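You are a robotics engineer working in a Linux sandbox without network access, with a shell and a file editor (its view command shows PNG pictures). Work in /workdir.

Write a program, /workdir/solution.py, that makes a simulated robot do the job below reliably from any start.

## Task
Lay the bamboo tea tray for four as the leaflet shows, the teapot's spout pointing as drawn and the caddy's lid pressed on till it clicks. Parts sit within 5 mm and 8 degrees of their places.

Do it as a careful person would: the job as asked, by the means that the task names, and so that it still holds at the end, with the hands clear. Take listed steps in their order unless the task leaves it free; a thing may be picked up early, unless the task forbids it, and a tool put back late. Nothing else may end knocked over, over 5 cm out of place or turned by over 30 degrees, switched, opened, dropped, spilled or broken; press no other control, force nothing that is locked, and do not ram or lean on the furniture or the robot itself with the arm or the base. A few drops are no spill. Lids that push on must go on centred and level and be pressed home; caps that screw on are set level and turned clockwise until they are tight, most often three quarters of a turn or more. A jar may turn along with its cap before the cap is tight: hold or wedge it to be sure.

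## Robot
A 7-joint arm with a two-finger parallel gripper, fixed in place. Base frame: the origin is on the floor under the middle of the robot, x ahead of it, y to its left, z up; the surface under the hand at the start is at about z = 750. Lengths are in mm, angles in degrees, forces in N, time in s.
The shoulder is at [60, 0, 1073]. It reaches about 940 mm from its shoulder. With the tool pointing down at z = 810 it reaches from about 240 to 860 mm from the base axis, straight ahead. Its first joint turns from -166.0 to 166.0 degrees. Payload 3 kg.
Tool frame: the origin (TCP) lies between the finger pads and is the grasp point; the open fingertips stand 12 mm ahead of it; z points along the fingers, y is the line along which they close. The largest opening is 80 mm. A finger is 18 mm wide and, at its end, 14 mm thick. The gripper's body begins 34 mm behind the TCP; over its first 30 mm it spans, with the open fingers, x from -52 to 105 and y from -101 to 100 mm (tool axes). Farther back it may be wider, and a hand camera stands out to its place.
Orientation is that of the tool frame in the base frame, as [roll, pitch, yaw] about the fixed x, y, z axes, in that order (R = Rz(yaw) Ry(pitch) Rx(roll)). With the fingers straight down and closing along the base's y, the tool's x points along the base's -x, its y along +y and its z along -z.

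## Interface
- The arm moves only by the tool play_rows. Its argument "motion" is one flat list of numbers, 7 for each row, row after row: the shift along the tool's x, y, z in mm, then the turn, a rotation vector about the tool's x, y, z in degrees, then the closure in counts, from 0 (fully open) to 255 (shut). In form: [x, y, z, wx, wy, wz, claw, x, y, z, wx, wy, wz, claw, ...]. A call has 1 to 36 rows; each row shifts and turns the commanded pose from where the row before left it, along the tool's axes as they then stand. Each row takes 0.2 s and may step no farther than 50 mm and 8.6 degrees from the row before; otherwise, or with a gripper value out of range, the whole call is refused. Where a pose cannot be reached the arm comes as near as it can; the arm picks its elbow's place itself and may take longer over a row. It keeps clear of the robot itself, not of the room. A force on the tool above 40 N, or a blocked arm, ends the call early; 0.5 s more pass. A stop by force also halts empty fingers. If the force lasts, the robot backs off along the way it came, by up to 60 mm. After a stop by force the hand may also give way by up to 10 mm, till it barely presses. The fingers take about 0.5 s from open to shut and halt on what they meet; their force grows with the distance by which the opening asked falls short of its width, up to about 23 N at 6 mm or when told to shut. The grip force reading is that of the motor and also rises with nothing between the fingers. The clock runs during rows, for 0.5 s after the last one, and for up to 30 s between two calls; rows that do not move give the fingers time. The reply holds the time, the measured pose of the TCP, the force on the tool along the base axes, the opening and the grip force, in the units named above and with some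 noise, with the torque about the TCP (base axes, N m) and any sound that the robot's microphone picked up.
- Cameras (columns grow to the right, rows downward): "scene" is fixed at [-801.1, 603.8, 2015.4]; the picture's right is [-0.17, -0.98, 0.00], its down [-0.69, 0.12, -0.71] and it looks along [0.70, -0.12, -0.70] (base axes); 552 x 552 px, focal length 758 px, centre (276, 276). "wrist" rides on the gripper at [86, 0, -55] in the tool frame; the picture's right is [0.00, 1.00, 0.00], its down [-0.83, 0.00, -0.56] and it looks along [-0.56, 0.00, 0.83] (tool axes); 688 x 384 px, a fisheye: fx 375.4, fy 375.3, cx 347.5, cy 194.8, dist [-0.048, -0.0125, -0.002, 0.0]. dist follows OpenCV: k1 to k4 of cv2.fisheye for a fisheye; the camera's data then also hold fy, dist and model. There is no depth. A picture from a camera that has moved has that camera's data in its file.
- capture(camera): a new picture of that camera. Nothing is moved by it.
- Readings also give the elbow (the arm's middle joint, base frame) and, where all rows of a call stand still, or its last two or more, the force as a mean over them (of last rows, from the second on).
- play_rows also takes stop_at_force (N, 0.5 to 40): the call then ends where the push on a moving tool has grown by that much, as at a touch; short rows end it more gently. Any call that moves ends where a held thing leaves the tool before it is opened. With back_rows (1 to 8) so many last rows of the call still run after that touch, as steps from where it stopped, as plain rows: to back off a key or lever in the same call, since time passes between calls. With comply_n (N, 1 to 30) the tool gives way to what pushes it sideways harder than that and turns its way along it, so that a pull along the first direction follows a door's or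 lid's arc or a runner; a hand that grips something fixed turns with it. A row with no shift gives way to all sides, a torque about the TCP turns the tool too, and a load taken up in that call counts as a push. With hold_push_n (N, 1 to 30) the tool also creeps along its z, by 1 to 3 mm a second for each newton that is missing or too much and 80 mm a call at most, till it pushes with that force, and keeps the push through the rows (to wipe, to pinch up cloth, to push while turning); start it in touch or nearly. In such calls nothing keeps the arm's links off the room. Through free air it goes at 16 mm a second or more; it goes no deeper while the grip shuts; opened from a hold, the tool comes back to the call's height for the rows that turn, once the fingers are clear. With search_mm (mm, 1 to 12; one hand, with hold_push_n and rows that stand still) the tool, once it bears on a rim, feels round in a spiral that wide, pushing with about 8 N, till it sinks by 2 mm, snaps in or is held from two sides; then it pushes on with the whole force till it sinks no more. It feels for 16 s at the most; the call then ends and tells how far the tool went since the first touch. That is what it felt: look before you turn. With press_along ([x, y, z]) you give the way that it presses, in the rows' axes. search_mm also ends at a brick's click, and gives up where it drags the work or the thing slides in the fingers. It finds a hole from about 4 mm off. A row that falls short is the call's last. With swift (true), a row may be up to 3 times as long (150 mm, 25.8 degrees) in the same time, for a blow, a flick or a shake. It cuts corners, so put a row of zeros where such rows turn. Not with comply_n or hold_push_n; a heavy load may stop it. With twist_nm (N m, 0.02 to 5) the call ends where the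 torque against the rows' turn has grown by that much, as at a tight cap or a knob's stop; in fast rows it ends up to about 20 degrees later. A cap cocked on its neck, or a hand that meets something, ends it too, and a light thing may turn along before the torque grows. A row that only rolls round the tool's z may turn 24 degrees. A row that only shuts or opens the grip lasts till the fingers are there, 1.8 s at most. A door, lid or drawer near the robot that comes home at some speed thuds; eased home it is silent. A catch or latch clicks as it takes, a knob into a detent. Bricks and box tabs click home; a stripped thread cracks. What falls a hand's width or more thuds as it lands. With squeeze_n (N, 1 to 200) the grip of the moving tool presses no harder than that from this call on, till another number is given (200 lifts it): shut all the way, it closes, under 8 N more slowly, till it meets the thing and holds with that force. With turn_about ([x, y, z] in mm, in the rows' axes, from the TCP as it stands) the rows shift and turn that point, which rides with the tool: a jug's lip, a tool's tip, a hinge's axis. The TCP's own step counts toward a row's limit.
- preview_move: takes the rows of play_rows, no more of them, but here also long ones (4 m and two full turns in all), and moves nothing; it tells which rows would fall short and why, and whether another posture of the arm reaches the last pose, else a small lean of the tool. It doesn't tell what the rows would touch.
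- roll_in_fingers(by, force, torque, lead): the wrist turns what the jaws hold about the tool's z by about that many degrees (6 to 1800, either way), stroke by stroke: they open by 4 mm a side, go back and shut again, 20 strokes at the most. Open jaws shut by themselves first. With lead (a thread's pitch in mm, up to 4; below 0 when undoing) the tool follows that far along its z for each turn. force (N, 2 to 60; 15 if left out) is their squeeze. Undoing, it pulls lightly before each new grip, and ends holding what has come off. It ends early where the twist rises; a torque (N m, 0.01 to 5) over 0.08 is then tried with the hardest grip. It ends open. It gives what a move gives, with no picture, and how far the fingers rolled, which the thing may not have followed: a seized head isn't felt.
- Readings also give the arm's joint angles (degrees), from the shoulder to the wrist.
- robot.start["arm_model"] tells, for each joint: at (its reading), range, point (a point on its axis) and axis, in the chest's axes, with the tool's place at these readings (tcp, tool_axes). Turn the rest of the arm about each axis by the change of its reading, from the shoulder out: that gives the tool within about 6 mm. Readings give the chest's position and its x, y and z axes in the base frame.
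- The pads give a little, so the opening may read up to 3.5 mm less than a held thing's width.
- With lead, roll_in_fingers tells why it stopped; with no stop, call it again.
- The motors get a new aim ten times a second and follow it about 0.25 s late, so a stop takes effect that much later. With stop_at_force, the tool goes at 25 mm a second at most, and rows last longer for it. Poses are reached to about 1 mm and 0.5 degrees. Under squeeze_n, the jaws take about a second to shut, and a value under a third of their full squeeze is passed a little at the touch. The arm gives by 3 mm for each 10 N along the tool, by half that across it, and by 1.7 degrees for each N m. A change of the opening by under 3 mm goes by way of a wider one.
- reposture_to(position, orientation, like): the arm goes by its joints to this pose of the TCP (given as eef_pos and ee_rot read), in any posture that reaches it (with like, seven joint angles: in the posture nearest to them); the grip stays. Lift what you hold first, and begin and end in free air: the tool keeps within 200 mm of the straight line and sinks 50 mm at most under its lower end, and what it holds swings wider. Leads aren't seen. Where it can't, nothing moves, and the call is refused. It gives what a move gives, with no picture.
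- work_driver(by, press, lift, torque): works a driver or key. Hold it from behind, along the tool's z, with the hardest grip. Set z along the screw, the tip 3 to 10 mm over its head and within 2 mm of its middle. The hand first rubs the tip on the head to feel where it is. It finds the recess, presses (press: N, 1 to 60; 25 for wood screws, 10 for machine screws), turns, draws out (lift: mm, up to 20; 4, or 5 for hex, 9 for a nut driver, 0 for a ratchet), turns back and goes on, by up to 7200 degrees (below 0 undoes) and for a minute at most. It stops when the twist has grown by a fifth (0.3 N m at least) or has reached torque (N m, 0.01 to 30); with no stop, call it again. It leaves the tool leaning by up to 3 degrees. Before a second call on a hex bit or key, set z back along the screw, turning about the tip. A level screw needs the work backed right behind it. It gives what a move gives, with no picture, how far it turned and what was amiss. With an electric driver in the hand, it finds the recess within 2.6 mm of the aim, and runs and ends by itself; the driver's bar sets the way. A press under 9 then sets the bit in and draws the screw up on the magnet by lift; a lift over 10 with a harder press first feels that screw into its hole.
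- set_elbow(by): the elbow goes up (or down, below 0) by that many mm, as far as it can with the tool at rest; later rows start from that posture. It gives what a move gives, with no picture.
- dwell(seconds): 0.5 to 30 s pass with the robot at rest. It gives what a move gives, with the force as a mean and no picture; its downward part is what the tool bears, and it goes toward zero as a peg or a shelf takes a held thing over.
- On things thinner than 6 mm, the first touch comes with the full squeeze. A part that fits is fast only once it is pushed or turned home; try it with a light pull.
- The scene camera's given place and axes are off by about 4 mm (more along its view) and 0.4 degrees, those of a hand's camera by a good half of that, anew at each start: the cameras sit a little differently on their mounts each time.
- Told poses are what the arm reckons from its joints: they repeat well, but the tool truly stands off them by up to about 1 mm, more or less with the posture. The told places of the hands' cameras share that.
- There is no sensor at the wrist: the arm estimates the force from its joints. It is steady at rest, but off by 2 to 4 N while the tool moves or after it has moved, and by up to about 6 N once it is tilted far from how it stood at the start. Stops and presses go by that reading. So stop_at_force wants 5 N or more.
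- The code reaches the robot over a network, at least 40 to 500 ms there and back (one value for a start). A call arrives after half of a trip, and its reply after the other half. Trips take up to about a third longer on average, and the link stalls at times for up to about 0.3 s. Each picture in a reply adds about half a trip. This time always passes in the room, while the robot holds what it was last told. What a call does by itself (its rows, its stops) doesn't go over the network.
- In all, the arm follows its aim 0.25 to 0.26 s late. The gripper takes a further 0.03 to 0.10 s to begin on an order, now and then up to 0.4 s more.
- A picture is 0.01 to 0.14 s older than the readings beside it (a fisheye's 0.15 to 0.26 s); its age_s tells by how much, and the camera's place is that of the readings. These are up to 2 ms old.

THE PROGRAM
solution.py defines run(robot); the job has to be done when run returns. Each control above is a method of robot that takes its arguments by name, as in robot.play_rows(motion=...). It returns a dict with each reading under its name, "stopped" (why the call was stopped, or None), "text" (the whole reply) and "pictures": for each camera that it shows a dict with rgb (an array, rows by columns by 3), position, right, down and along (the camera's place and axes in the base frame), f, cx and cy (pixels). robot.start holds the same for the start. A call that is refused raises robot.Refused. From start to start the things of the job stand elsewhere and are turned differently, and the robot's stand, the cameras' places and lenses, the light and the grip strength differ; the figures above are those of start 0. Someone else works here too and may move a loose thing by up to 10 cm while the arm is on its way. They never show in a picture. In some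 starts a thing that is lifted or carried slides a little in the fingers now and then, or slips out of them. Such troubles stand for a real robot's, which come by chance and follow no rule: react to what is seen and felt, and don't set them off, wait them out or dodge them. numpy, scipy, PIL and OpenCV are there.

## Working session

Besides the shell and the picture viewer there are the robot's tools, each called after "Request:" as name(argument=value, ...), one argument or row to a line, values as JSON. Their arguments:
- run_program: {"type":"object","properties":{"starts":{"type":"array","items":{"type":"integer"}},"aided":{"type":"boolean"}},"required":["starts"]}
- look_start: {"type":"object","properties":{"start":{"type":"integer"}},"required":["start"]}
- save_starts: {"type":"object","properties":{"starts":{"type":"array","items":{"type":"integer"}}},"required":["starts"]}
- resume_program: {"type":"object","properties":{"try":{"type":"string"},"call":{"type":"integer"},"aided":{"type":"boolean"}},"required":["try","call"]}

Start 0 reads:
clock: 0.0
eef_pos: [378.7, 303.8, 1047.4]
ee_rot: [180.0, 0.1, 180.0]
contact_force: [0.0, 0.0, 0.0]
wrist_torque: [0.0, 0.0, 0.0]
opening: 79.9
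grip_force: 0.1
joint angles: [43.5, -16.9, 0.2, 140.7, 0.1, 56.1, 43.6]
elbow: [50.0, -9.0, 1398.9]
chest position: [-0.1, -0.1, 1073.1]
chest axes: [[1.0, 0.0, 0.0], [0.0, 1.0, 0.0], [0.0, 0.0, 1.0]]
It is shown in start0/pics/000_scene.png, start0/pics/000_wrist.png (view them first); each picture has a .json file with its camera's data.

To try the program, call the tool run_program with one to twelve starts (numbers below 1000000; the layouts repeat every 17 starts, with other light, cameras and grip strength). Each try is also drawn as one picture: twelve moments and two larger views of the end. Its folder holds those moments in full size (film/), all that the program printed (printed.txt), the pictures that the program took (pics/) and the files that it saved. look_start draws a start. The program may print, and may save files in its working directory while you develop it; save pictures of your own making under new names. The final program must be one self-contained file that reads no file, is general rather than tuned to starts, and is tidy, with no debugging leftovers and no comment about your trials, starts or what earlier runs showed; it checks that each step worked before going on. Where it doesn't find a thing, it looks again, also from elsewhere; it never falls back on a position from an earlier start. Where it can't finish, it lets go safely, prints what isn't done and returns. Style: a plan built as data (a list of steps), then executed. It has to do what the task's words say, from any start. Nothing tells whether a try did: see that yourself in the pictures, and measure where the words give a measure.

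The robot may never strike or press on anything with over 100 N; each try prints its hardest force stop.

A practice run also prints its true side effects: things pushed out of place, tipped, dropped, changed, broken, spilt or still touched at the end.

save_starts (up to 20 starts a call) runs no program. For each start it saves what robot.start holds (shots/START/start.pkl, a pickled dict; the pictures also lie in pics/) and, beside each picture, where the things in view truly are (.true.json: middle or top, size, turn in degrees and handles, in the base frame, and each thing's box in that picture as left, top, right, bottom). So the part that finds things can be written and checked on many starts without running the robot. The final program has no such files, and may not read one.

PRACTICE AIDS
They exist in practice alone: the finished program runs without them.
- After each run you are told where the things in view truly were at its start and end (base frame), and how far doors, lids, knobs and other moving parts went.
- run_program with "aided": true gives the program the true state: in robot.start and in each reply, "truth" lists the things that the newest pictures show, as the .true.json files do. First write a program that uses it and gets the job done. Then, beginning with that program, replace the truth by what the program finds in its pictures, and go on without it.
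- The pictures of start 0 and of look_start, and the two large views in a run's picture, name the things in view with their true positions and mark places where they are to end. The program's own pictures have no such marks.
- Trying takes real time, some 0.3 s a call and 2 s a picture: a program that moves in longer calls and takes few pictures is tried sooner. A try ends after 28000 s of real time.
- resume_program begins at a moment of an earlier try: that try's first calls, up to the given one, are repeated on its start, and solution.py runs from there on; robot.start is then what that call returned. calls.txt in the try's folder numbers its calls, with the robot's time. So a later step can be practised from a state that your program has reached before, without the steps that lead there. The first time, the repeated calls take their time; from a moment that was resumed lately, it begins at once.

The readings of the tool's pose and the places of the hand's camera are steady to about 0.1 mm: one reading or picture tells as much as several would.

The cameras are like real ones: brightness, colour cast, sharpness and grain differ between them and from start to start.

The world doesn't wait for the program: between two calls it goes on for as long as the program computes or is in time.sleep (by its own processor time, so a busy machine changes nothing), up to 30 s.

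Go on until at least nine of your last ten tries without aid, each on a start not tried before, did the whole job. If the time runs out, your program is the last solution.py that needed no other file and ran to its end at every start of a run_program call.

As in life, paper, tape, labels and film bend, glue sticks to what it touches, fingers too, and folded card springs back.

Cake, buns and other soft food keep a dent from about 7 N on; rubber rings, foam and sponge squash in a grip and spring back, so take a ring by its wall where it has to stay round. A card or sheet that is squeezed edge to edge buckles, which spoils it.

```bash
cd /workdir; ls -laR . | head -50; cat start0/pics/*.json; nproc; free -g; python3 -V; pip list 2>/dev/null
```

```text
.:
total 16
drwxr-xr-x  4 agent agent 4096 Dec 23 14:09 .
drwxr-xr-x 22 root  root  4096 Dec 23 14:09 ..
drwxr-xr-x  2 agent agent 4096 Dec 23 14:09 pics
drwxr-xr-x  3 agent agent 4096 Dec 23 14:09 start0

./pics:
total 8
drwxr-xr-x 2 agent agent 4096 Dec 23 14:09 .
drwxr-xr-x 4 agent agent 4096 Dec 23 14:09 ..

./start0:
total 12
drwxr-xr-x 3 agent agent 4096 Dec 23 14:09 .
drwxr-xr-x 4 agent agent 4096 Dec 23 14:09 ..
drwxr-xr-x 2 agent agent 4096 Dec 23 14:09 pics

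./start0/pics:
total 940
drwxr-xr-x 2 agent agent   4096 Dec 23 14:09 .
drwxr-xr-x 3 agent agent   4096 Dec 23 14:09 ..
-rw-r--r-- 1 agent agent    197 Jan  1  1970 000_scene.json
-rw-r--r-- 1 agent agent 527853 Jan  1  1970 000_scene.png
-rw-r--r-- 1 agent agent    265 Jan  1  1970 000_wrist.json
-rw-r--r-- 1 agent agent 417206 Jan  1  1970 000_wrist.png
{"position": [-801.1, 603.8, 2015.4], "right": [-0.1726, -0.985, 0.0], "down": [-0.6914, 0.1211, -0.7123], "along": [0.7016, -0.1229, -0.7019], "f": 758.3, "cx": 276.0, "cy": 276.0, "age_s": 0.115}{"position": [292.4, 304.2, 1100.7], "right": [0.0003, 1.0, 0.001], "down": [0.8262, -0.0008, 0.5632], "along": [0.5632, 0.0007, -0.8262], "f": 375.4, "cx": 347.5, "cy": 194.8, "fy": 375.3, "dist": [-0.048, -0.0125, -0.002, 0.0], "model": "fisheye", "age_s": 0.178}2
               total        used        free      shared  buff/cache   available
Mem:               3           0           3           0           0           3
Swap:              0           0           0
Python 3.13.15
```

View /workdir/start0/pics/000_scene.png

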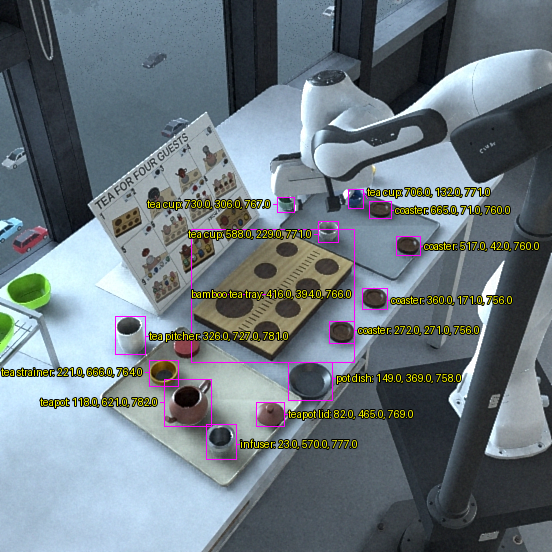

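View /workdir/start0/pics/000_wrist.png

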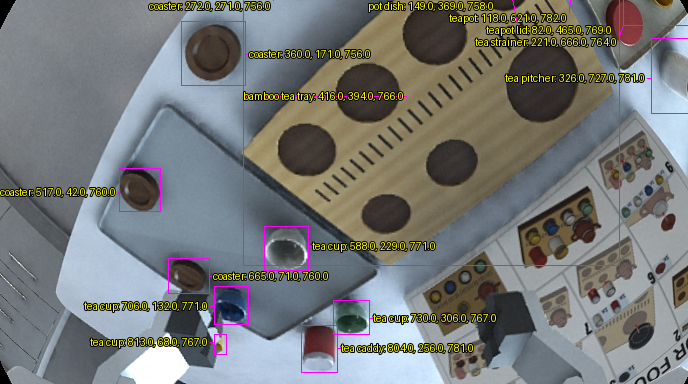

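Request:
save_starts(
  starts=[0,1,2,3,4,5,6,7,8,9,10,11,12,13,14,15,16],
)

```text
shots/0: start.pkl, pics/000_scene.true.json, pics/000_wrist.true.json
shots/1: start.pkl, pics/000_scene.true.json, pics/000_wrist.true.json
shots/2: start.pkl, pics/000_scene.true.json, pics/000_wrist.true.json
shots/3: start.pkl, pics/000_scene.true.json, pics/000_wrist.true.json
shots/4: start.pkl, pics/000_scene.true.json, pics/000_wrist.true.json
shots/5: start.pkl, pics/000_scene.true.json, pics/000_wrist.true.json
shots/6: start.pkl, pics/000_scene.true.json, pics/000_wrist.true.json
shots/7: start.pkl, pics/000_scene.true.json, pics/000_wrist.true.json
shots/8: start.pkl, pics/000_scene.true.json, pics/000_wrist.true.json
shots/9: start.pkl, pics/000_scene.true.json, pics/000_wrist.true.json
shots/10: start.pkl, pics/000_scene.true.json, pics/000_wrist.true.json
shots/11: start.pkl, pics/000_scene.true.json, pics/000_wrist.true.json
shots/12: start.pkl, pics/000_scene.true.json, pics/000_wrist.true.json
shots/13: start.pkl, pics/000_scene.true.json, pics/000_wrist.true.json
shots/14: start.pkl, pics/000_scene.true.json, pics/000_wrist.true.json
shots/15: start.pkl, pics/000_scene.true.json, pics/000_wrist.true.json
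shots/16: start.pkl, pics/000_scene.true.json, pics/000_wrist.true.json
```

```bash
cd /workdir; ls -R shots | head -30; cat shots/0/pics/*.true.json; python3 -c "import cv2,scipy,numpy;print(cv2.__version__,scipy.__version__,numpy.__version__)"; python3 -c "import torch"; python3 -c "import sklearn"; python3 -c "import matplotlib"; which gcc g++ cc
```

```text
shots:
0
1
10
11
12
13
14
15
16
2
3
4
5
6
7
8
9

shots/0:
pics
start.pkl

shots/0/pics:
000_scene.json
000_scene.png
000_scene.true.json
000_wrist.json
000_wrist.png
000_wrist.true.json
{"time_s": 0.0, "things": [{"name": "bamboo tea tray", "centre": [416.0, 394.0, 766.0], "size": [340.0, 220.0, 32.0], "yaw": -45.0, "tilt": 0, "foot_top_z": [750.0, 782.0], "box": [191, 229, 354, 362]}, {"name": "pot dish", "centre": [149.0, 369.0, 758.0], "size": [91.0, 91.0, 17.0], "yaw": 176.0, "tilt": 0, "foot_top_z": [750.0, 767.0], "box": [288, 362, 332, 400]}, {"name": "teapot", "centre": [118.0, 621.0, 782.0], "size": [133.0, 78.0, 57.0], "yaw": -48.0, "tilt": 0, "foot_top_z": [754.0, 811.0], "box": [164, 379, 211, 426]}, {"name": "infuser", "centre": [23.0, 570.0, 777.0], "size": [56.0, 56.0, 46.0], "yaw": -48.0, "tilt": 0, "foot_top_z": [754.0, 800.0], "box": [206, 424, 236, 459]}, {"name": "teapot lid", "centre": [82.0, 465.0, 769.0], "size": [57.0, 57.0, 31.0], "yaw": 33.0, "tilt": 0, "foot_top_z": [754.0, 785.0], "box": [256, 402, 284, 426]}, {"name": "tea pitcher", "centre": [326.0, 727.0, 781.0], "size": [57.0, 57.0, 62.0], "yaw": 149.0, "tilt": 0, "foot_top_z": [750.0, 812.0], "box": [115, 316, 145, 354]}, {"name": "tea strainer", "centre": [221.0, 666.0, 764.0], "size": [59.0, 59.0, 21.0], "yaw": -153.0, "tilt": 0, "foot_top_z": [754.0, 775.0], "box": [149, 360, 178, 386]}, {"name": "tea caddy", "centre": [804.0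, 256.0, 781.0], "size": [51.0, 51.0, 62.0], "yaw": -58.0, "tilt": 0, "foot_top_z": [750.0, 812.0]}, {"name": "coaster", "centre": [272.0, 271.0, 756.0], "size": [56.0, 56.0, 13.0], "yaw": 28.0, "tilt": 0, "foot_top_z": [750.0, 763.0], "box": [329, 321, 354, 343]}, {"name": "tea cup", "centre": [730.0, 306.0, 767.0], "size": [50.0, 48.0, 34.0], "yaw": -131.0, "tilt": 0, "foot_top_z": [750.0, 784.0], "box": [277, 197, 294, 212]}, {"name": "coaster", "centre": [665.0, 71.0, 760.0], "size": [56.0, 56.0, 13.0], "yaw": -130.0, "tilt": 0, "foot_top_z": [754.0, 767.0], "box": [369, 201, 391, 218]}, {"name": "tea cup", "centre": [588.0, 229.0, 771.0], "size": [50.0, 48.0, 34.0], "yaw": -45.0, "tilt": 0, "foot_top_z": [754.0, 788.0], "box": [318, 221, 338, 242]}, {"name": "coaster", "centre": [360.0, 171.0, 756.0], "size": [56.0, 56.0, 13.0], "yaw": -156.0, "tilt": 0, "foot_top_z": [750.0, 763.0], "box": [362, 288, 387, 309]}, {"name": "tea cup", "centre": [706.0, 132.0, 771.0], "size": [50.0, 48.0, 34.0], "yaw": -139.0, "tilt": 0, "foot_top_z": [754.0, 788.0], "box": [348, 189, 363, 208]}, {"name": "coaster", "centre": [517.0, 42.0, 760.0], "size": [56.0, 56.0, 13.0], "yaw": 81.0, "tilt": 0, "foot_top_z": [754.0, 767.0], "box": [396, 236, 420, 255]}, {"name": "tea cup", "centre": [813.0, 68.0, 767.0], "size": [50.0, 48.0, 34.0], "yaw": 46.0, "tilt": 0, "foot_top_z": [750.0, 784.0]}]}{"time_s": 0.0, "things": [{"name": "bamboo tea tray", "centre": [416.0, 394.0, 766.0], "size": [340.0, 220.0, 32.0], "yaw": -45.0, "tilt": 0, "foot_top_z": [750.0, 782.0], "box": [243, -97, 619, 265]}, {"name": "pot dish", "centre": [149.0, 369.0, 758.0], "size": [91.0, 91.0, 17.0], "yaw": 176.0, "tilt": 0, "foot_top_z": [750.0, 767.0], "box": [368, -187, 491, -102]}, {"name": "teapot", "centre": [118.0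, 621.0, 782.0], "size": [133.0, 78.0, 57.0], "yaw": -48.0, "tilt": 0, "foot_top_z": [754.0, 811.0], "box": [573, -142, 680, -39]}, {"name": "infuser", "centre": [23.0, 570.0, 777.0], "size": [56.0, 56.0, 46.0], "yaw": -48.0, "tilt": 0, "foot_top_z": [754.0, 800.0]}, {"name": "teapot lid", "centre": [82.0, 465.0, 769.0], "size": [57.0, 57.0, 31.0], "yaw": 33.0, "tilt": 0, "foot_top_z": [754.0, 785.0], "box": [486, -175, 549, -141]}, {"name": "tea pitcher", "centre": [326.0, 727.0, 781.0], "size": [57.0, 57.0, 62.0], "yaw": 149.0, "tilt": 0, "foot_top_z": [750.0, 812.0], "box": [651, 38, 713, 113]}, {"name": "tea strainer", "centre": [221.0, 666.0, 764.0], "size": [59.0, 59.0, 21.0], "yaw": -153.0, "tilt": 0, "foot_top_z": [754.0, 775.0], "box": [623, -58, 688, 25]}, {"name": "tea caddy", "centre": [804.0, 256.0, 781.0], "size": [51.0, 51.0, 62.0], "yaw": -58.0, "tilt": 0, "foot_top_z": [750.0, 812.0], "box": [301, 325, 337, 372]}, {"name": "coaster", "centre": [272.0, 271.0, 756.0], "size": [56.0, 56.0, 13.0], "yaw": 28.0, "tilt": 0, "foot_top_z": [750.0, 763.0], "box": [277, -73, 345, -13]}, {"name": "tea cup", "centre": [730.0, 306.0, 767.0], "size": [50.0, 48.0, 34.0], "yaw": -131.0, "tilt": 0, "foot_top_z": [750.0, 784.0], "box": [333, 300, 369, 334]}, {"name": "coaster", "centre": [665.0, 71.0, 760.0], "size": [56.0, 56.0, 13.0], "yaw": -130.0, "tilt": 0, "foot_top_z": [754.0, 767.0], "box": [168, 258, 209, 293]}, {"name": "tea cup", "centre": [588.0, 229.0, 771.0], "size": [50.0, 48.0, 34.0], "yaw": -45.0, "tilt": 0, "foot_top_z": [754.0, 788.0], "box": [264, 226, 308, 270]}, {"name": "coaster", "centre": [360.0, 171.0, 756.0], "size": [56.0, 56.0, 13.0], "yaw": -156.0, "tilt": 0, "foot_top_z": [750.0, 763.0], "box": [181, 21, 245, 85]}, {"name": "tea cup", "centre":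 [706.0, 132.0, 771.0], "size": [50.0, 48.0, 34.0], "yaw": -139.0, "tilt": 0, "foot_top_z": [754.0, 788.0], "box": [214, 286, 248, 324]}, {"name": "coaster", "centre": [517.0, 42.0, 760.0], "size": [56.0, 56.0, 13.0], "yaw": 81.0, "tilt": 0, "foot_top_z": [754.0, 767.0], "box": [119, 168, 160, 211]}, {"name": "tea cup", "centre": [813.0, 68.0, 767.0], "size": [50.0, 48.0, 34.0], "yaw": 46.0, "tilt": 0, "foot_top_z": [750.0, 784.0], "box": [214, 334, 226, 354]}]}4.12.0 1.16.1 2.3.5Traceback (most recent call last):
  File "<string>", line 1, in <module>
    import torch
ModuleNotFoundError: No module named 'torch'
Traceback (most recent call last):
  File "<string>", line 1, in <module>
    import sklearn
ModuleNotFoundError: No module named 'sklearn'
Traceback (most recent call last):
  File "<string>", line 1, in <module>
    import matplotlib
ModuleNotFoundError: No module named 'matplotlib'
which: no gcc in (/usr/local/sbin:/usr/local/bin:/usr/sbin:/usr/bin:/sbin:/bin)
which: no g++ in (/usr/local/sbin:/usr/local/bin:/usr/sbin:/usr/bin:/sbin:/bin)
which: no cc in (/usr/local/sbin:/usr/local/bin:/usr/sbin:/usr/bin:/sbin:/bin)
```

```bash
cd /workdir; mkdir -p tmp; python3 -c "
import pickle,numpy as np
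s=pickle.load(open('shots/0/start.pkl','rb'))
for k,v in s.items():
    if k=='pictures':
        for c,p in v.items(): print(c,{a:(b.shape if hasattr(b,'shape') else b) for a,b in p.items()})
    else: print(k,v)
import cv2
ims=[cv2.imread(f'shots/{i}/pics/000_scene.png') for i in range(17)]
for j in range(3):
    l=ims[j*6:j*6+6]
    while len(l)<6:l.append(np.zeros_like(ims[0]))
    cv2.imwrite(f'tmp/sc{j}.png',np.vstack([np.hstack(l[:3]),np.hstack(l[3:])]))
im=ims[0][100:330,70:290]
cv2.imwrite('tmp/a.png',cv2.resize(im,None,fx=4,fy=4,interpolation=cv2.INTER_CUBIC))
"
```

```text
stopped None
text clock: 0.0
eef_pos: [378.7, 303.8, 1047.4]
ee_rot: [180.0, 0.1, 180.0]
contact_force: [0.0, 0.0, 0.0]
wrist_torque: [0.0, 0.0, 0.0]
opening: 79.9
grip_force: 0.1
joint angles: [43.5, -16.9, 0.2, 140.7, 0.1, 56.1, 43.6]
elbow: [50.0, -9.0, 1398.9]
chest position: [-0.1, -0.1, 1073.1]
chest axes: [[1.0, 0.0, 0.0], [0.0, 1.0, 0.0], [0.0, 0.0, 1.0]]
clock 0.0
eef_pos [378.7, 303.8, 1047.4]
ee_rot [180.0, 0.1, 180.0]
contact_force [0.0, 0.0, 0.0]
wrist_torque [0.0, 0.0, 0.0]
opening 79.9
grip_force 0.1
joint angles [43.5, -16.9, 0.2, 140.7, 0.1, 56.1, 43.6]
elbow [50.0, -9.0, 1398.9]
chest position [-0.1, -0.1, 1073.1]
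chest axes [[1.0, 0.0, 0.0], [0.0, 1.0, 0.0], [0.0, 0.0, 1.0]]
scene {'position': (3,), 'right': (3,), 'down': (3,), 'along': (3,), 'f': 758.3, 'cx': 276.0, 'cy': 276.0, 'age_s': 0.115, 'rgb': (552, 552, 3)}
wrist {'position': (3,), 'right': (3,), 'down': (3,), 'along': (3,), 'f': 375.4, 'cx': 347.5, 'cy': 194.8, 'fy': 375.3, 'dist': (4,), 'model': 'fisheye', 'age_s': 0.178, 'rgb': (384, 688, 3)}
arm_model {'at': [43.46, -16.9, 0.17, 140.72, 0.06, 56.11, 43.58], 'range': [[-164.0, 164.0], [-99.0, 99.0], [-164.0, 164.0], [6.0, 174.0], [-164.0, 164.0], [-33.0, 179.0], [-209.0, 119.0]], 'point': [[60.0, 0.0, 0.0], [60.0, 0.0, 0.0], [-6.7, -63.2, 302.4], [50.5, -8.7, 326.3], [314.7, 242.9, 181.1], [314.7, 242.9, 181.1], [378.6, 303.7, 74.2]], 'axis': [[0.0, 0.0, 1.0], [-0.6878, 0.7259, 0.0], [-0.211, -0.2, 0.9568], [-0.6899, 0.724, -0.0008], [0.6018, 0.5728, -0.5566], [-0.6895, 0.7243, 0.0], [0.0009, 0.0008, -1.0]], 'slides': [False, False, False, False, False, False, False], 'tcp': [378.7, 303.8, -25.8], 'tool_axes': [[-1.0, -0.0001, -0.0009], [-0.0001, 1.0, 0.0008], [0.0009, 0.0008, -1.0]]}
```

View /workdir/tmp/sc0.png

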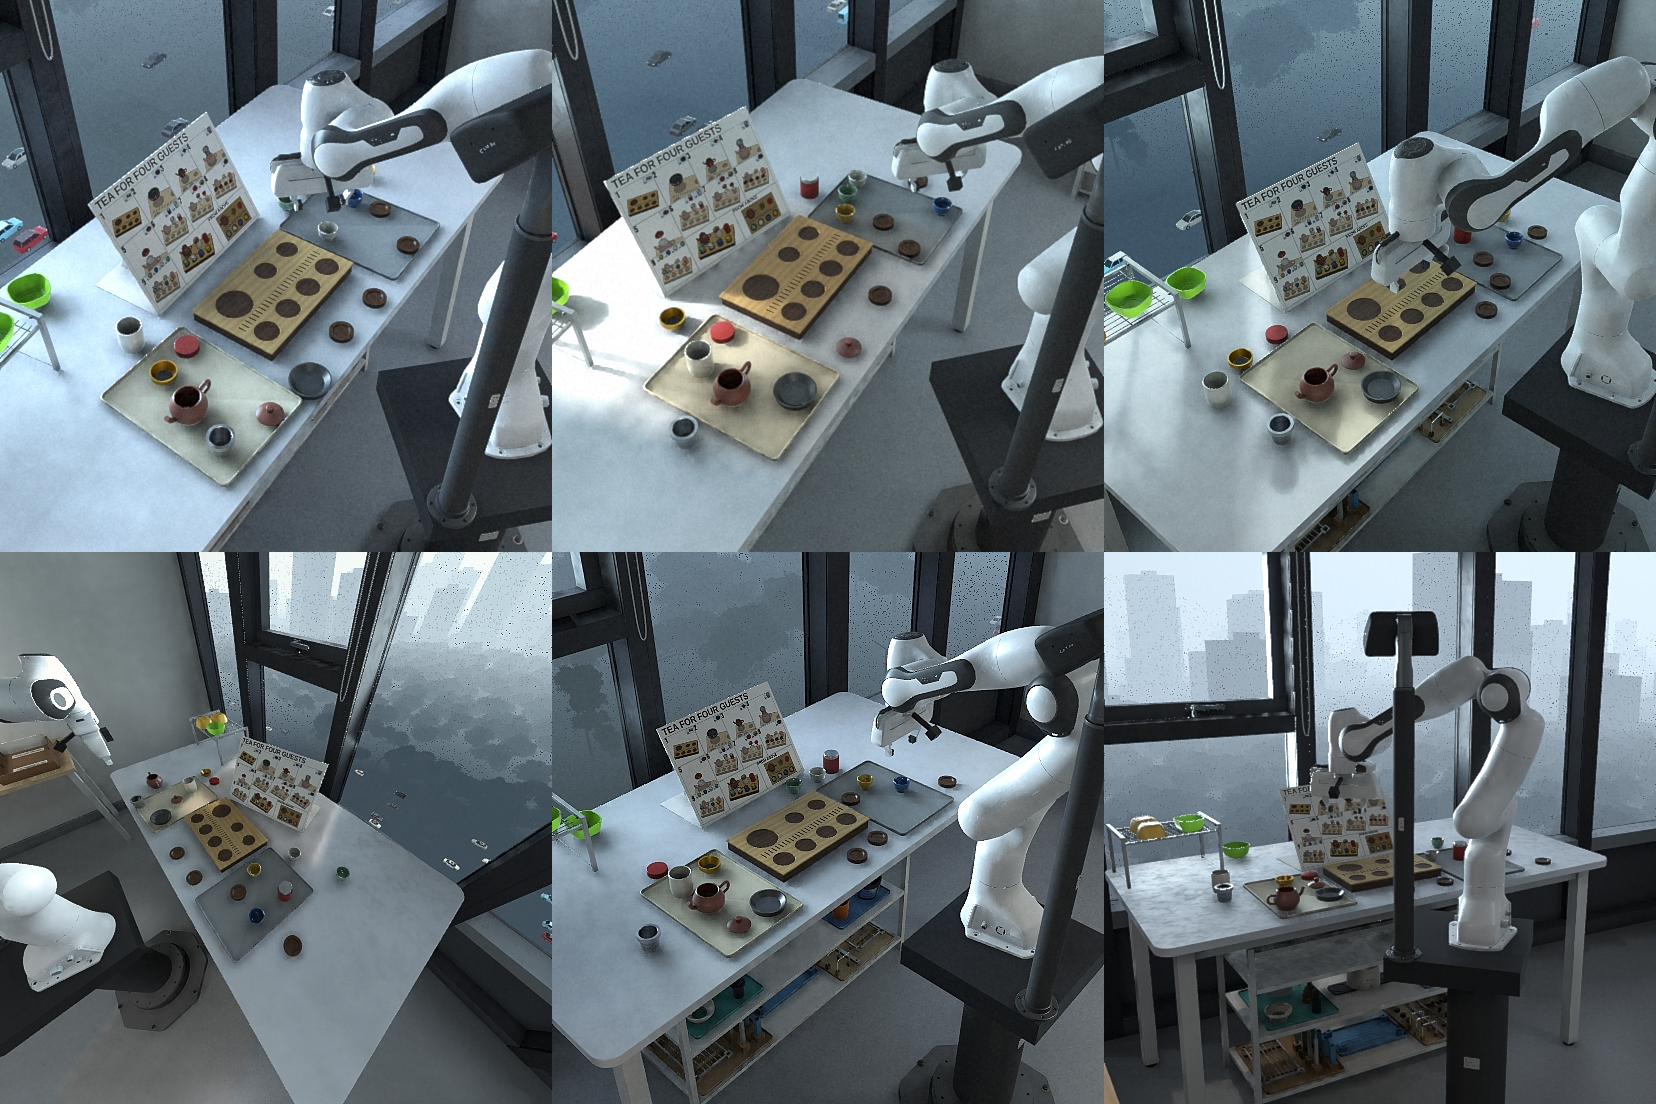

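View /workdir/tmp/sc1.png

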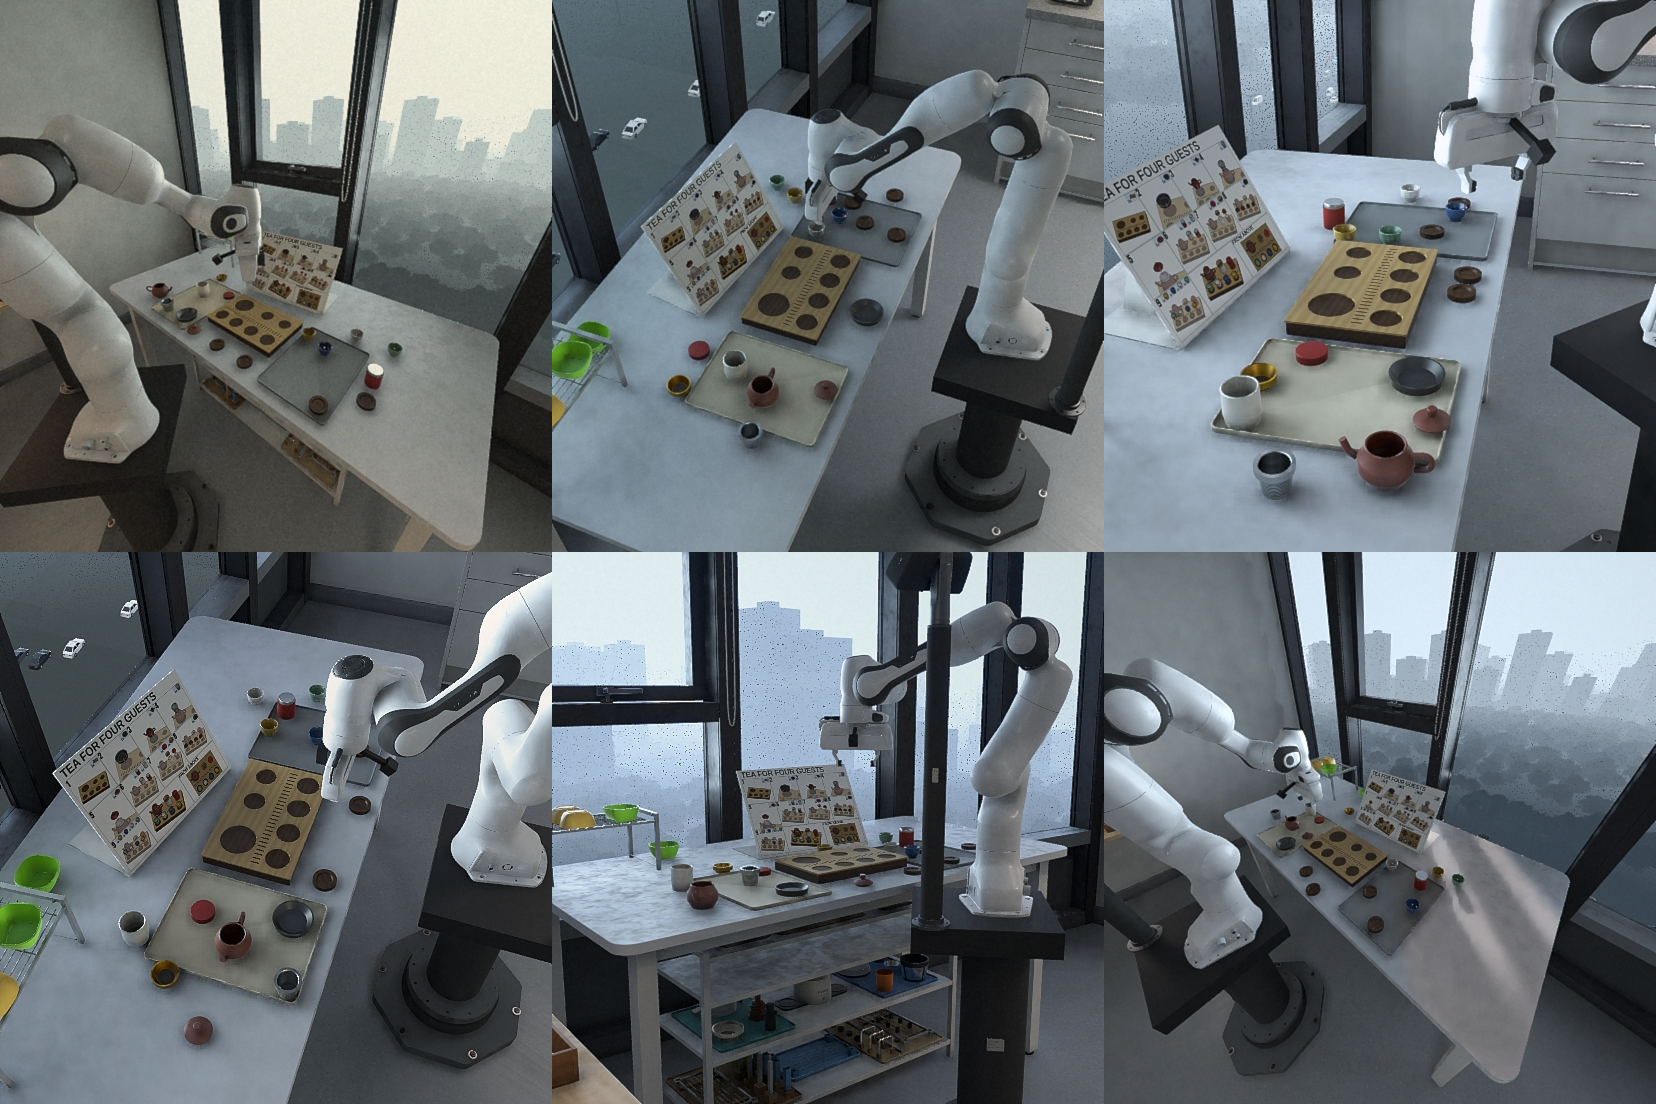

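View /workdir/tmp/sc2.png

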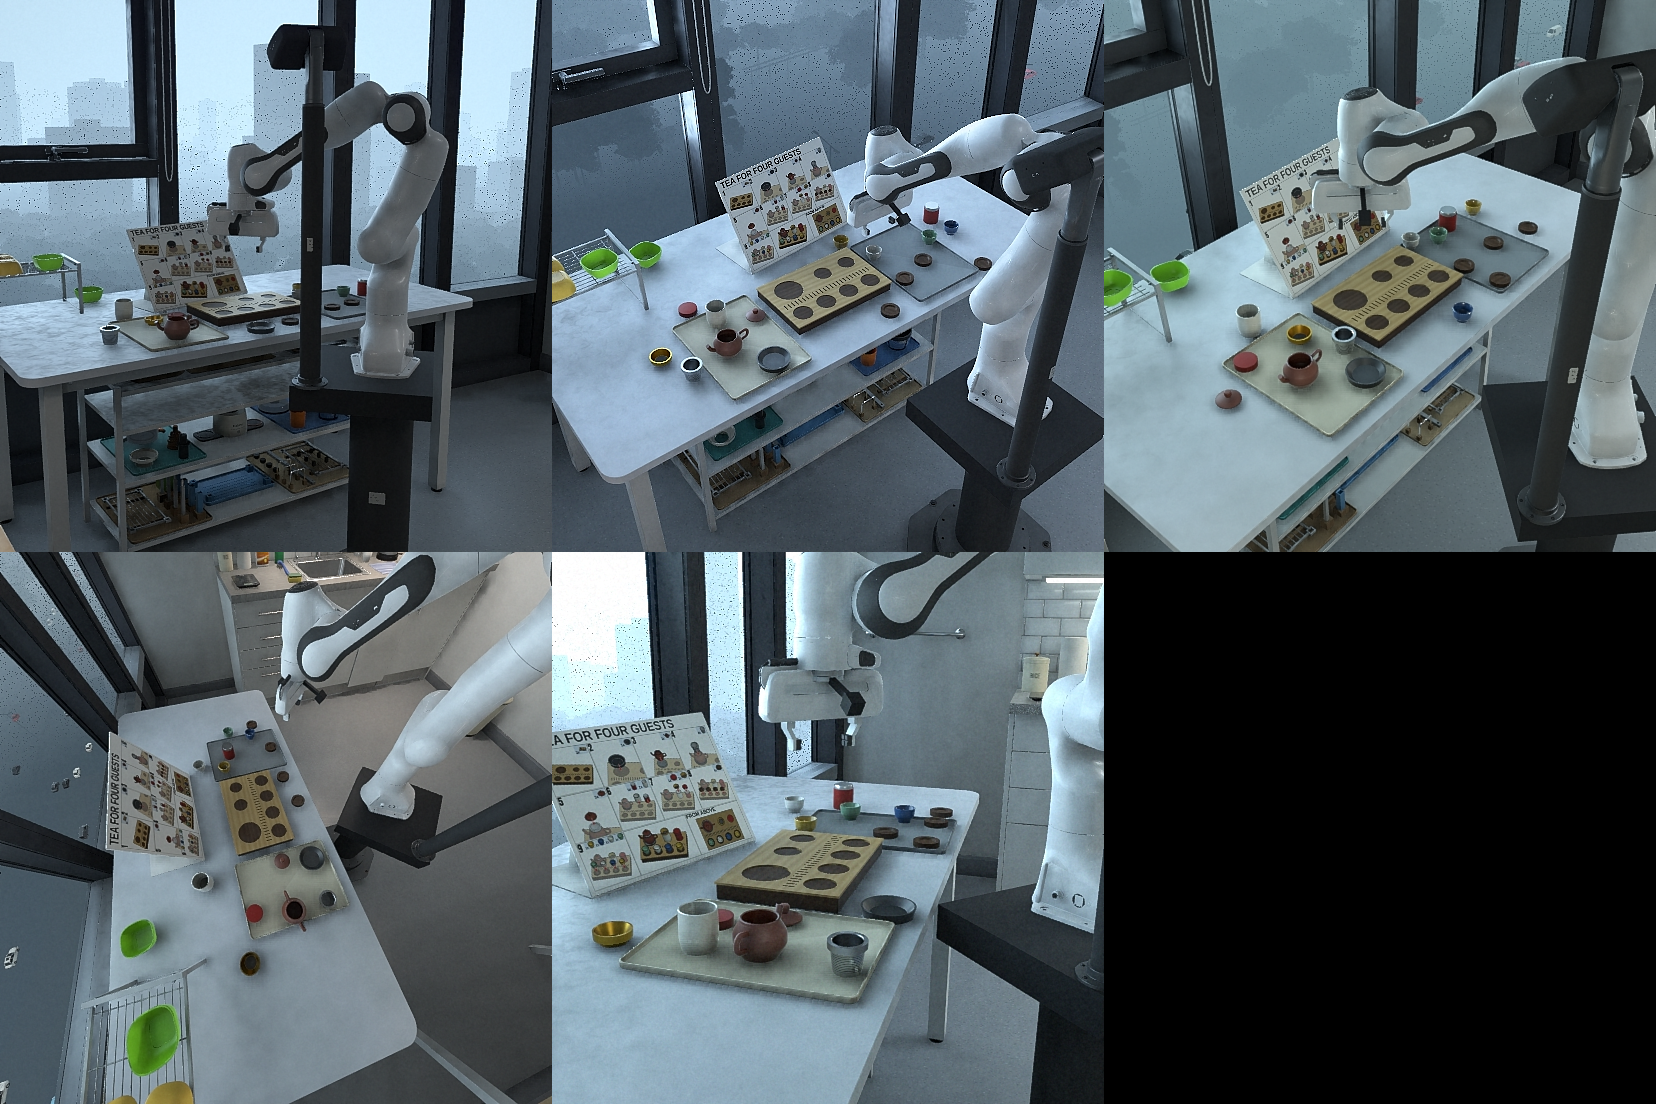

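```bash
cd /workdir; cat > tmp/tab.py <<'E'
import json,pickle,numpy as np
for i in range(17):
    s=pickle.load(open(f'shots/{i}/start.pkl','rb'))
    T=json.load(open(f'shots/{i}/pics/000_scene.true.json'))['things']
    tr=[t for t in T if t['name'].startswith('bamboo')][0]
    a=np.radians(tr['yaw']);R=np.array([[np.cos(a),-np.sin(a)],[np.sin(a),np.cos(a)]])
    c=np.array(tr['centre'][:2])
    w=s['pictures']['wrist']
    print(i,'tray',tr['centre'],tr['yaw'],tr['size'],'base in tray',(R.T@-c).round(),'eef',s['eef_pos'],s['ee_rot'],'chest',s['chest position'],'wf',w['f'],w['rgb'].shape,w['dist'], 'sc',s['pictures']['scene']['f'],s['pictures']['scene'].get('dist'))
    print('    ',' '.join(f"{t['name'].replace('tea ','')}({','.join(str(int(v)) for v in R.T@(np.array(t['centre'][:2])-c))})"+(f"y{t['yaw']-tr['yaw']}" if t['name']=='teapot' else '') for t in T if t is not tr), 'maxr',max(int(np.hypot(t['centre'][0]-60,t['centre'][1])) for t in T),'minr',min(int(np.hypot(t['centre'][0]-60,t['centre'][1])) for t in T))
sz={}
for i in range(17):
    for t in json.load(open(f'shots/{i}/pics/000_scene.true.json'))['things']: sz.setdefault(t['name'],set()).add(tuple(t['size']))
print(sz)
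E
python3 tmp/tab.py
```

```text
0 tray [416.0, 394.0, 766.0] -45.0 [340.0, 220.0, 32.0] base in tray [ -16. -573.] eef [378.7, 303.8, 1047.4] [180.0, 0.1, 180.0] chest [-0.1, -0.1, 1073.1] wf 375.4 (384, 688, 3) [-0.048  -0.0125 -0.002   0.    ] sc 758.3 None
     pot dish(-171,-206) teapot(-371,-50)y-3.0 infuser(-402,-153) teapot lid(-286,-185) pitcher(-299,171) strainer(-330,54) caddy(371,176) coaster(-14,-188) cup(284,159) coaster(404,-52) cup(238,4) coaster(118,-197) cup(390,19) coaster(320,-177) cup(511,50) maxr 786 minr 344
1 tray [477.0, 443.0, 766.0] -45.0 [340.0, 220.0, 32.0] base in tray [ -24. -651.] eef [425.0, 142.1, 1022.3] [-180.0, -0.1, -180.0] chest [0.2, 0.1, 1072.9] wf 375.4 (384, 688, 3) [-0.048  -0.0125 -0.002   0.    ] sc 758.3 None
     pot dish(-296,-181) teapot(-366,-72)y0.0 infuser(-501,-55) teapot lid(-132,-214) pitcher(-345,26) strainer(-269,167) caddy(289,152) coaster(484,-77) cup(314,48) coaster(220,-183) cup(383,57) coaster(43,-196) cup(397,-189) coaster(277,-80) cup(241,12) maxr 827 minr 412
2 tray [526.0, 134.0, 766.0] -91.0 [340.0, 220.0, 32.0] base in tray [ 143. -524.] eef [329.1, 356.2, 1089.7] [180.0, -0.2, -180.0] chest [-0.1, -0.0, 1073.0] wf 375.4 (384, 688, 3) [-0.048  -0.0125 -0.002   0.    ] sc 758.3 None
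     pot dish(-255,-152) teapot(-357,-54)y1.0 infuser(-493,-82) teapot lid(-234,-47) pitcher(-511,102) strainer(-405,152) caddy(333,57) coaster(123,-173) cup(496,233) coaster(286,-47) cup(220,50) coaster(497,-87) cup(398,-71) coaster(237,-136) cup(493,32) maxr 864 minr 290
3 tray [601.0, 79.0, 766.0] -92.0 [340.0, 220.0, 32.0] base in tray [ 100. -598.] eef [372.2, 418.4, 1056.6] [180.0, 0.0, -180.0] chest [0.0, -0.1, 1073.0] wf 375.4 (384, 688, 3) [-0.048  -0.0125 -0.002   0.    ] sc 208.0 None
     pot dish(-249,-186) teapot(-509,-124)y1.0 infuser(-398,-239) teapot lid(-323,-85) pitcher(-357,6) strainer(-437,128) caddy(378,24) coaster(-20,-204) cup(455,236) coaster(273,-99) cup(281,153) coaster(122,-196) cup(385,-98) coaster(515,-59) cup(245,-10) maxr 855 minr 342
4 tray [623.0, 84.0, 766.0] -90.0 [340.0, 220.0, 32.0] base in tray [  84. -623.] eef [407.1, -68.1, 1062.8] [-180.0, 0.0, 180.0] chest [0.0, -0.1, 1072.8] wf 375.4 (384, 688, 3) [-0.048  -0.0125 -0.002   0.    ] sc 758.3 None
     pot dish(-258,-144) teapot(-358,-44)y0.0 infuser(-536,-42) teapot lid(-357,-148) pitcher(-366,53) strainer(-258,75) caddy(330,182) coaster(233,15) cup(160,180) coaster(138,-165) cup(255,170) coaster(509,-136) cup(379,-58) coaster(39,-175) cup(316,30) maxr 809 minr 390
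5 tray [416.0, 394.0, 766.0] -45.0 [340.0, 220.0, 32.0] base in tray [ -16. -573.] eef [100.4, 410.1, 1052.8] [-180.0, 0.0, 179.8] chest [-0.1, 0.2, 1072.9] wf 375.4 (384, 688, 3) [-0.048  -0.0125 -0.002   0.    ] sc 758.3 None
     pot dish(-246,-115) teapot(-397,-134)y189.0 infuser(-533,29) teapot lid(-242,-7) pitcher(-514,123) strainer(-319,72) caddy(326,14) coaster(-12,-178) cup(343,183) coaster(505,-9) cup(223,39) coaster(135,-178) cup(349,-169) coaster(555,-166) cup(490,107) maxr 848 minr 353
6 tray [416.0, 394.0, 766.0] -45.0 [340.0, 220.0, 32.0] base in tray [ -16. -573.] eef [401.8, 271.7, 1044.9] [-180.0, 0.0, -180.0] chest [-0.1, 0.1, 1073.1] wf 375.4 (384, 688, 3) [-0.048  -0.0125 -0.002   0.    ] sc 268.7 None
     pot dish(-258,-144) teapot(-504,-120)y216.0 infuser(-364,-164) teapot lid(-159,-181) pitcher(-342,9) strainer(-393,171) caddy(493,19) coaster(-22,-181) cup(506,190) coaster(115,-176) cup(366,178) coaster(402,-164) cup(309,35) coaster(505,-62) cup(222,64) maxr 866 minr 352
7 tray [580.0, 74.0, 766.0] -90.0 [340.0, 220.0, 32.0] base in tray [  74. -580.] eef [542.5, -6.5, 1003.1] [-180.0, 0.0, 180.0] chest [-0.1, -0.0, 1073.1] wf 375.4 (384, 688, 3) [-0.048  -0.0125 -0.002   0.    ] sc 758.3 None
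     pot dish(-15,-193) teapot(-368,-51)y0.0 infuser(-489,-75) teapot lid(-295,-184) pitcher(-327,43) strainer(-418,155) caddy(392,77) coaster(491,-108) cup(396,255) coaster(404,0) cup(230,52) coaster(310,-172) cup(314,11) coaster(327,-66) cup(358,177) maxr 840 minr 338
8 tray [452.0, 429.0, 766.0] -45.0 [340.0, 220.0, 32.0] base in tray [ -16. -623.] eef [165.3, 377.6, 1072.6] [-180.0, 0.0, -180.0] chest [0.1, 0.1, 1073.1] wf 375.4 (384, 688, 3) [-0.048  -0.0125 -0.002   0.    ] sc 758.3 None
     pot dish(-258,-144) teapot(-480,-145)y-92.0 infuser(-533,-7) teapot lid(-360,-186) pitcher(-414,87) strainer(-321,98) caddy(306,156) coaster(38,-176) cup(230,5) coaster(115,-179) cup(498,13) coaster(486,-110) cup(393,-114) coaster(299,-74) cup(216,104) maxr 801 minr 403
9 tray [573.0, 84.0, 766.0] -90.0 [340.0, 220.0, 32.0] base in tray [  84. -573.] eef [392.4, 140.3, 1017.4] [-180.0, -0.1, -179.9] chest [0.2, 0.1, 1073.1] wf 375.4 (384, 688, 3) [-0.048  -0.0125 -0.002   0.    ] sc 658.7 None
     pot dish(-258,-144) teapot(-358,-44)y0.0 infuser(-417,-183) teapot lid(-555,-44) pitcher(-400,165) strainer(-469,64) caddy(402,84) coaster(-130,-181) cup(500,22) coaster(319,-150) cup(428,187) coaster(505,-165) cup(318,-32) coaster(121,-202) cup(309,104) maxr 833 minr 313
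10 tray [310.0, 429.0, 766.0] -45.0 [340.0, 220.0, 32.0] base in tray [  84. -523.] eef [203.5, 379.6, 1079.5] [180.0, 0.0, 180.0] chest [-0.1, -0.1, 1073.0] wf 375.4 (384, 688, 3) [-0.048  -0.0125 -0.002   0.    ] sc 758.3 None
     pot dish(-279,-137) teapot(-518,-94)y43.0 infuser(-321,0) teapot lid(-74,-185) pitcher(-483,80) strainer(-301,178) caddy(359,96) coaster(335,-2) cup(345,183) coaster(127,-173) cup(235,37) coaster(304,-155) cup(255,-37) coaster(514,-45) cup(57,156) maxr 828 minr 306
11 tray [523.0, -16.0, 766.0] -90.0 [340.0, 220.0, 32.0] base in tray [ -16. -523.] eef [467.2, 130.9, 1001.7] [-180.0, 0.0, 180.0] chest [0.0, 0.2, 1073.1] wf 375.4 (384, 688, 3) [-0.048  -0.0125 -0.002   0.    ] sc 226.0 None
     pot dish(-258,-144) teapot(-358,-44)y0.0 infuser(-520,-53) teapot lid(-235,-39) pitcher(-408,100) strainer(-254,260) caddy(361,77) coaster(-37,-181) cup(464,185) coaster(344,-164) cup(217,76) coaster(236,-80) cup(400,-33) coaster(62,-217) cup(385,168) maxr 807 minr 258
12 tray [443.0, 486.0, 766.0] -44.0 [340.0, 220.0, 32.0] base in tray [  19. -657.] eef [95.0, 406.9, 1030.7] [-180.0, 0.0, -180.0] chest [0.0, 0.1, 1073.1] wf 375.4 (384, 688, 3) [-0.048  -0.0125 -0.002   0.    ] sc 758.3 None
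     pot dish(-78,-210) teapot(-330,-151)y-15.0 infuser(-512,-84) teapot lid(-231,-35) pitcher(-374,141) strainer(-325,21) caddy(498,-16) coaster(260,-130) cup(408,-7) coaster(356,-117) cup(239,36) coaster(43,-193) cup(309,133) caddy lid(-238,45) cream tray(-325,-67) maxr 874 minr 422
13 tray [623.0, 134.0, 766.0] -90.0 [340.0, 220.0, 32.0] base in tray [ 134. -623.] eef [486.0, 49.9, 1036.0] [180.0, 0.0, 180.0] chest [0.1, 0.1, 1073.0] wf 375.4 (384, 688, 3) [-0.048  -0.0125 -0.002   0.    ] sc 758.3 None
     pot dish(-285,-153) teapot(-358,-44)y0.0 infuser(-482,-67) teapot lid(-225,28) pitcher(-324,75) strainer(-521,36) caddy(518,90) coaster(97,-186) cup(422,-2) coaster(228,-103) cup(225,40) coaster(474,-192) cup(520,-2) coaster(336,-68) cup(181,152) maxr 887 minr 378
14 tray [487.0, 394.0, 766.0] -45.0 [340.0, 220.0, 32.0] base in tray [ -66. -623.] eef [303.3, 470.6, 1093.1] [180.0, 0.0, -179.9] chest [-0.1, -0.1, 1073.1] wf 375.4 (384, 688, 3) [-0.048  -0.0125 -0.002   0.    ] sc 758.3 None
     pot dish(-258,-144) teapot(-357,-45)y0.0 infuser(-222,-48) teapot lid(-504,31) pitcher(-315,172) strainer(-262,57) caddy(364,82) coaster(229,-72) cup(289,58) coaster(236,-180) cup(217,101) coaster(375,-70) cup(49,-190) coaster(511,-99) cup(487,75) maxr 831 minr 396
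15 tray [487.0, 323.0, 766.0] -45.0 [340.0, 220.0, 32.0] base in tray [-116. -573.] eef [484.7, 14.2, 1007.6] [180.0, 0.0, -179.9] chest [-0.0, -0.1, 1072.9] wf 375.4 (384, 688, 3) [-0.048  -0.0125 -0.002   0.    ] sc 197.2 None
     pot dish(-258,-144) teapot(-402,-21)y9.0 infuser(-404,-135) teapot lid(-234,-39) pitcher(-230,237) strainer(-499,146) caddy(328,36) coaster(132,-165) cup(465,11) coaster(320,-164) cup(290,178) coaster(504,-116) cup(417,-88) coaster(-6,-185) cup(246,72) maxr 799 minr 350
16 tray [381.0, 359.0, 766.0] -45.0 [340.0, 220.0, 32.0] base in tray [ -16. -523.] eef [223.0, 412.3, 1030.8] [-180.0, 0.0, 180.0] chest [0.1, -0.1, 1073.0] wf 375.4 (384, 688, 3) [-0.048  -0.0125 -0.002   0.    ] sc 735.4 None
     pot dish(-145,-186) teapot(-352,-45)y172.0 infuser(-362,-176) teapot lid(-234,-41) pitcher(-358,45) strainer(-369,180) caddy(504,67) coaster(235,-187) cup(391,18) coaster(509,-180) cup(424,170) coaster(399,-184) cup(408,-108) coaster(280,-91) cup(242,81) maxr 771 minr 341
{'bamboo tea tray': {(340.0, 220.0, 32.0)}, 'pot dish': {(91.0, 91.0, 17.0)}, 'teapot': {(133.0, 78.0, 57.0)}, 'infuser': {(56.0, 56.0, 46.0)}, 'teapot lid': {(57.0, 57.0, 31.0)}, 'tea pitcher': {(57.0, 57.0, 62.0)}, 'tea strainer': {(59.0, 59.0, 21.0)}, 'tea caddy': {(51.0, 51.0, 62.0)}, 'coaster': {(56.0, 56.0, 13.0)}, 'tea cup': {(50.0, 48.0, 34.0)}, 'caddy lid': {(55.0, 55.0, 15.0)}, 'cream tray': {(250.0, 340.0, 11.0)}}
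```

```bash
cd /workdir; python3 -c "
import cv2,numpy as np
ims=[cv2.imread(f'shots/{i}/pics/000_wrist.png') for i in [0,2,4,7,9,11,13,14]]
cv2.imwrite('tmp/a.png',np.vstack([np.hstack(ims[k:k+2]) for k in range(0,8,2)]))
"
```

```text
(no output)
```

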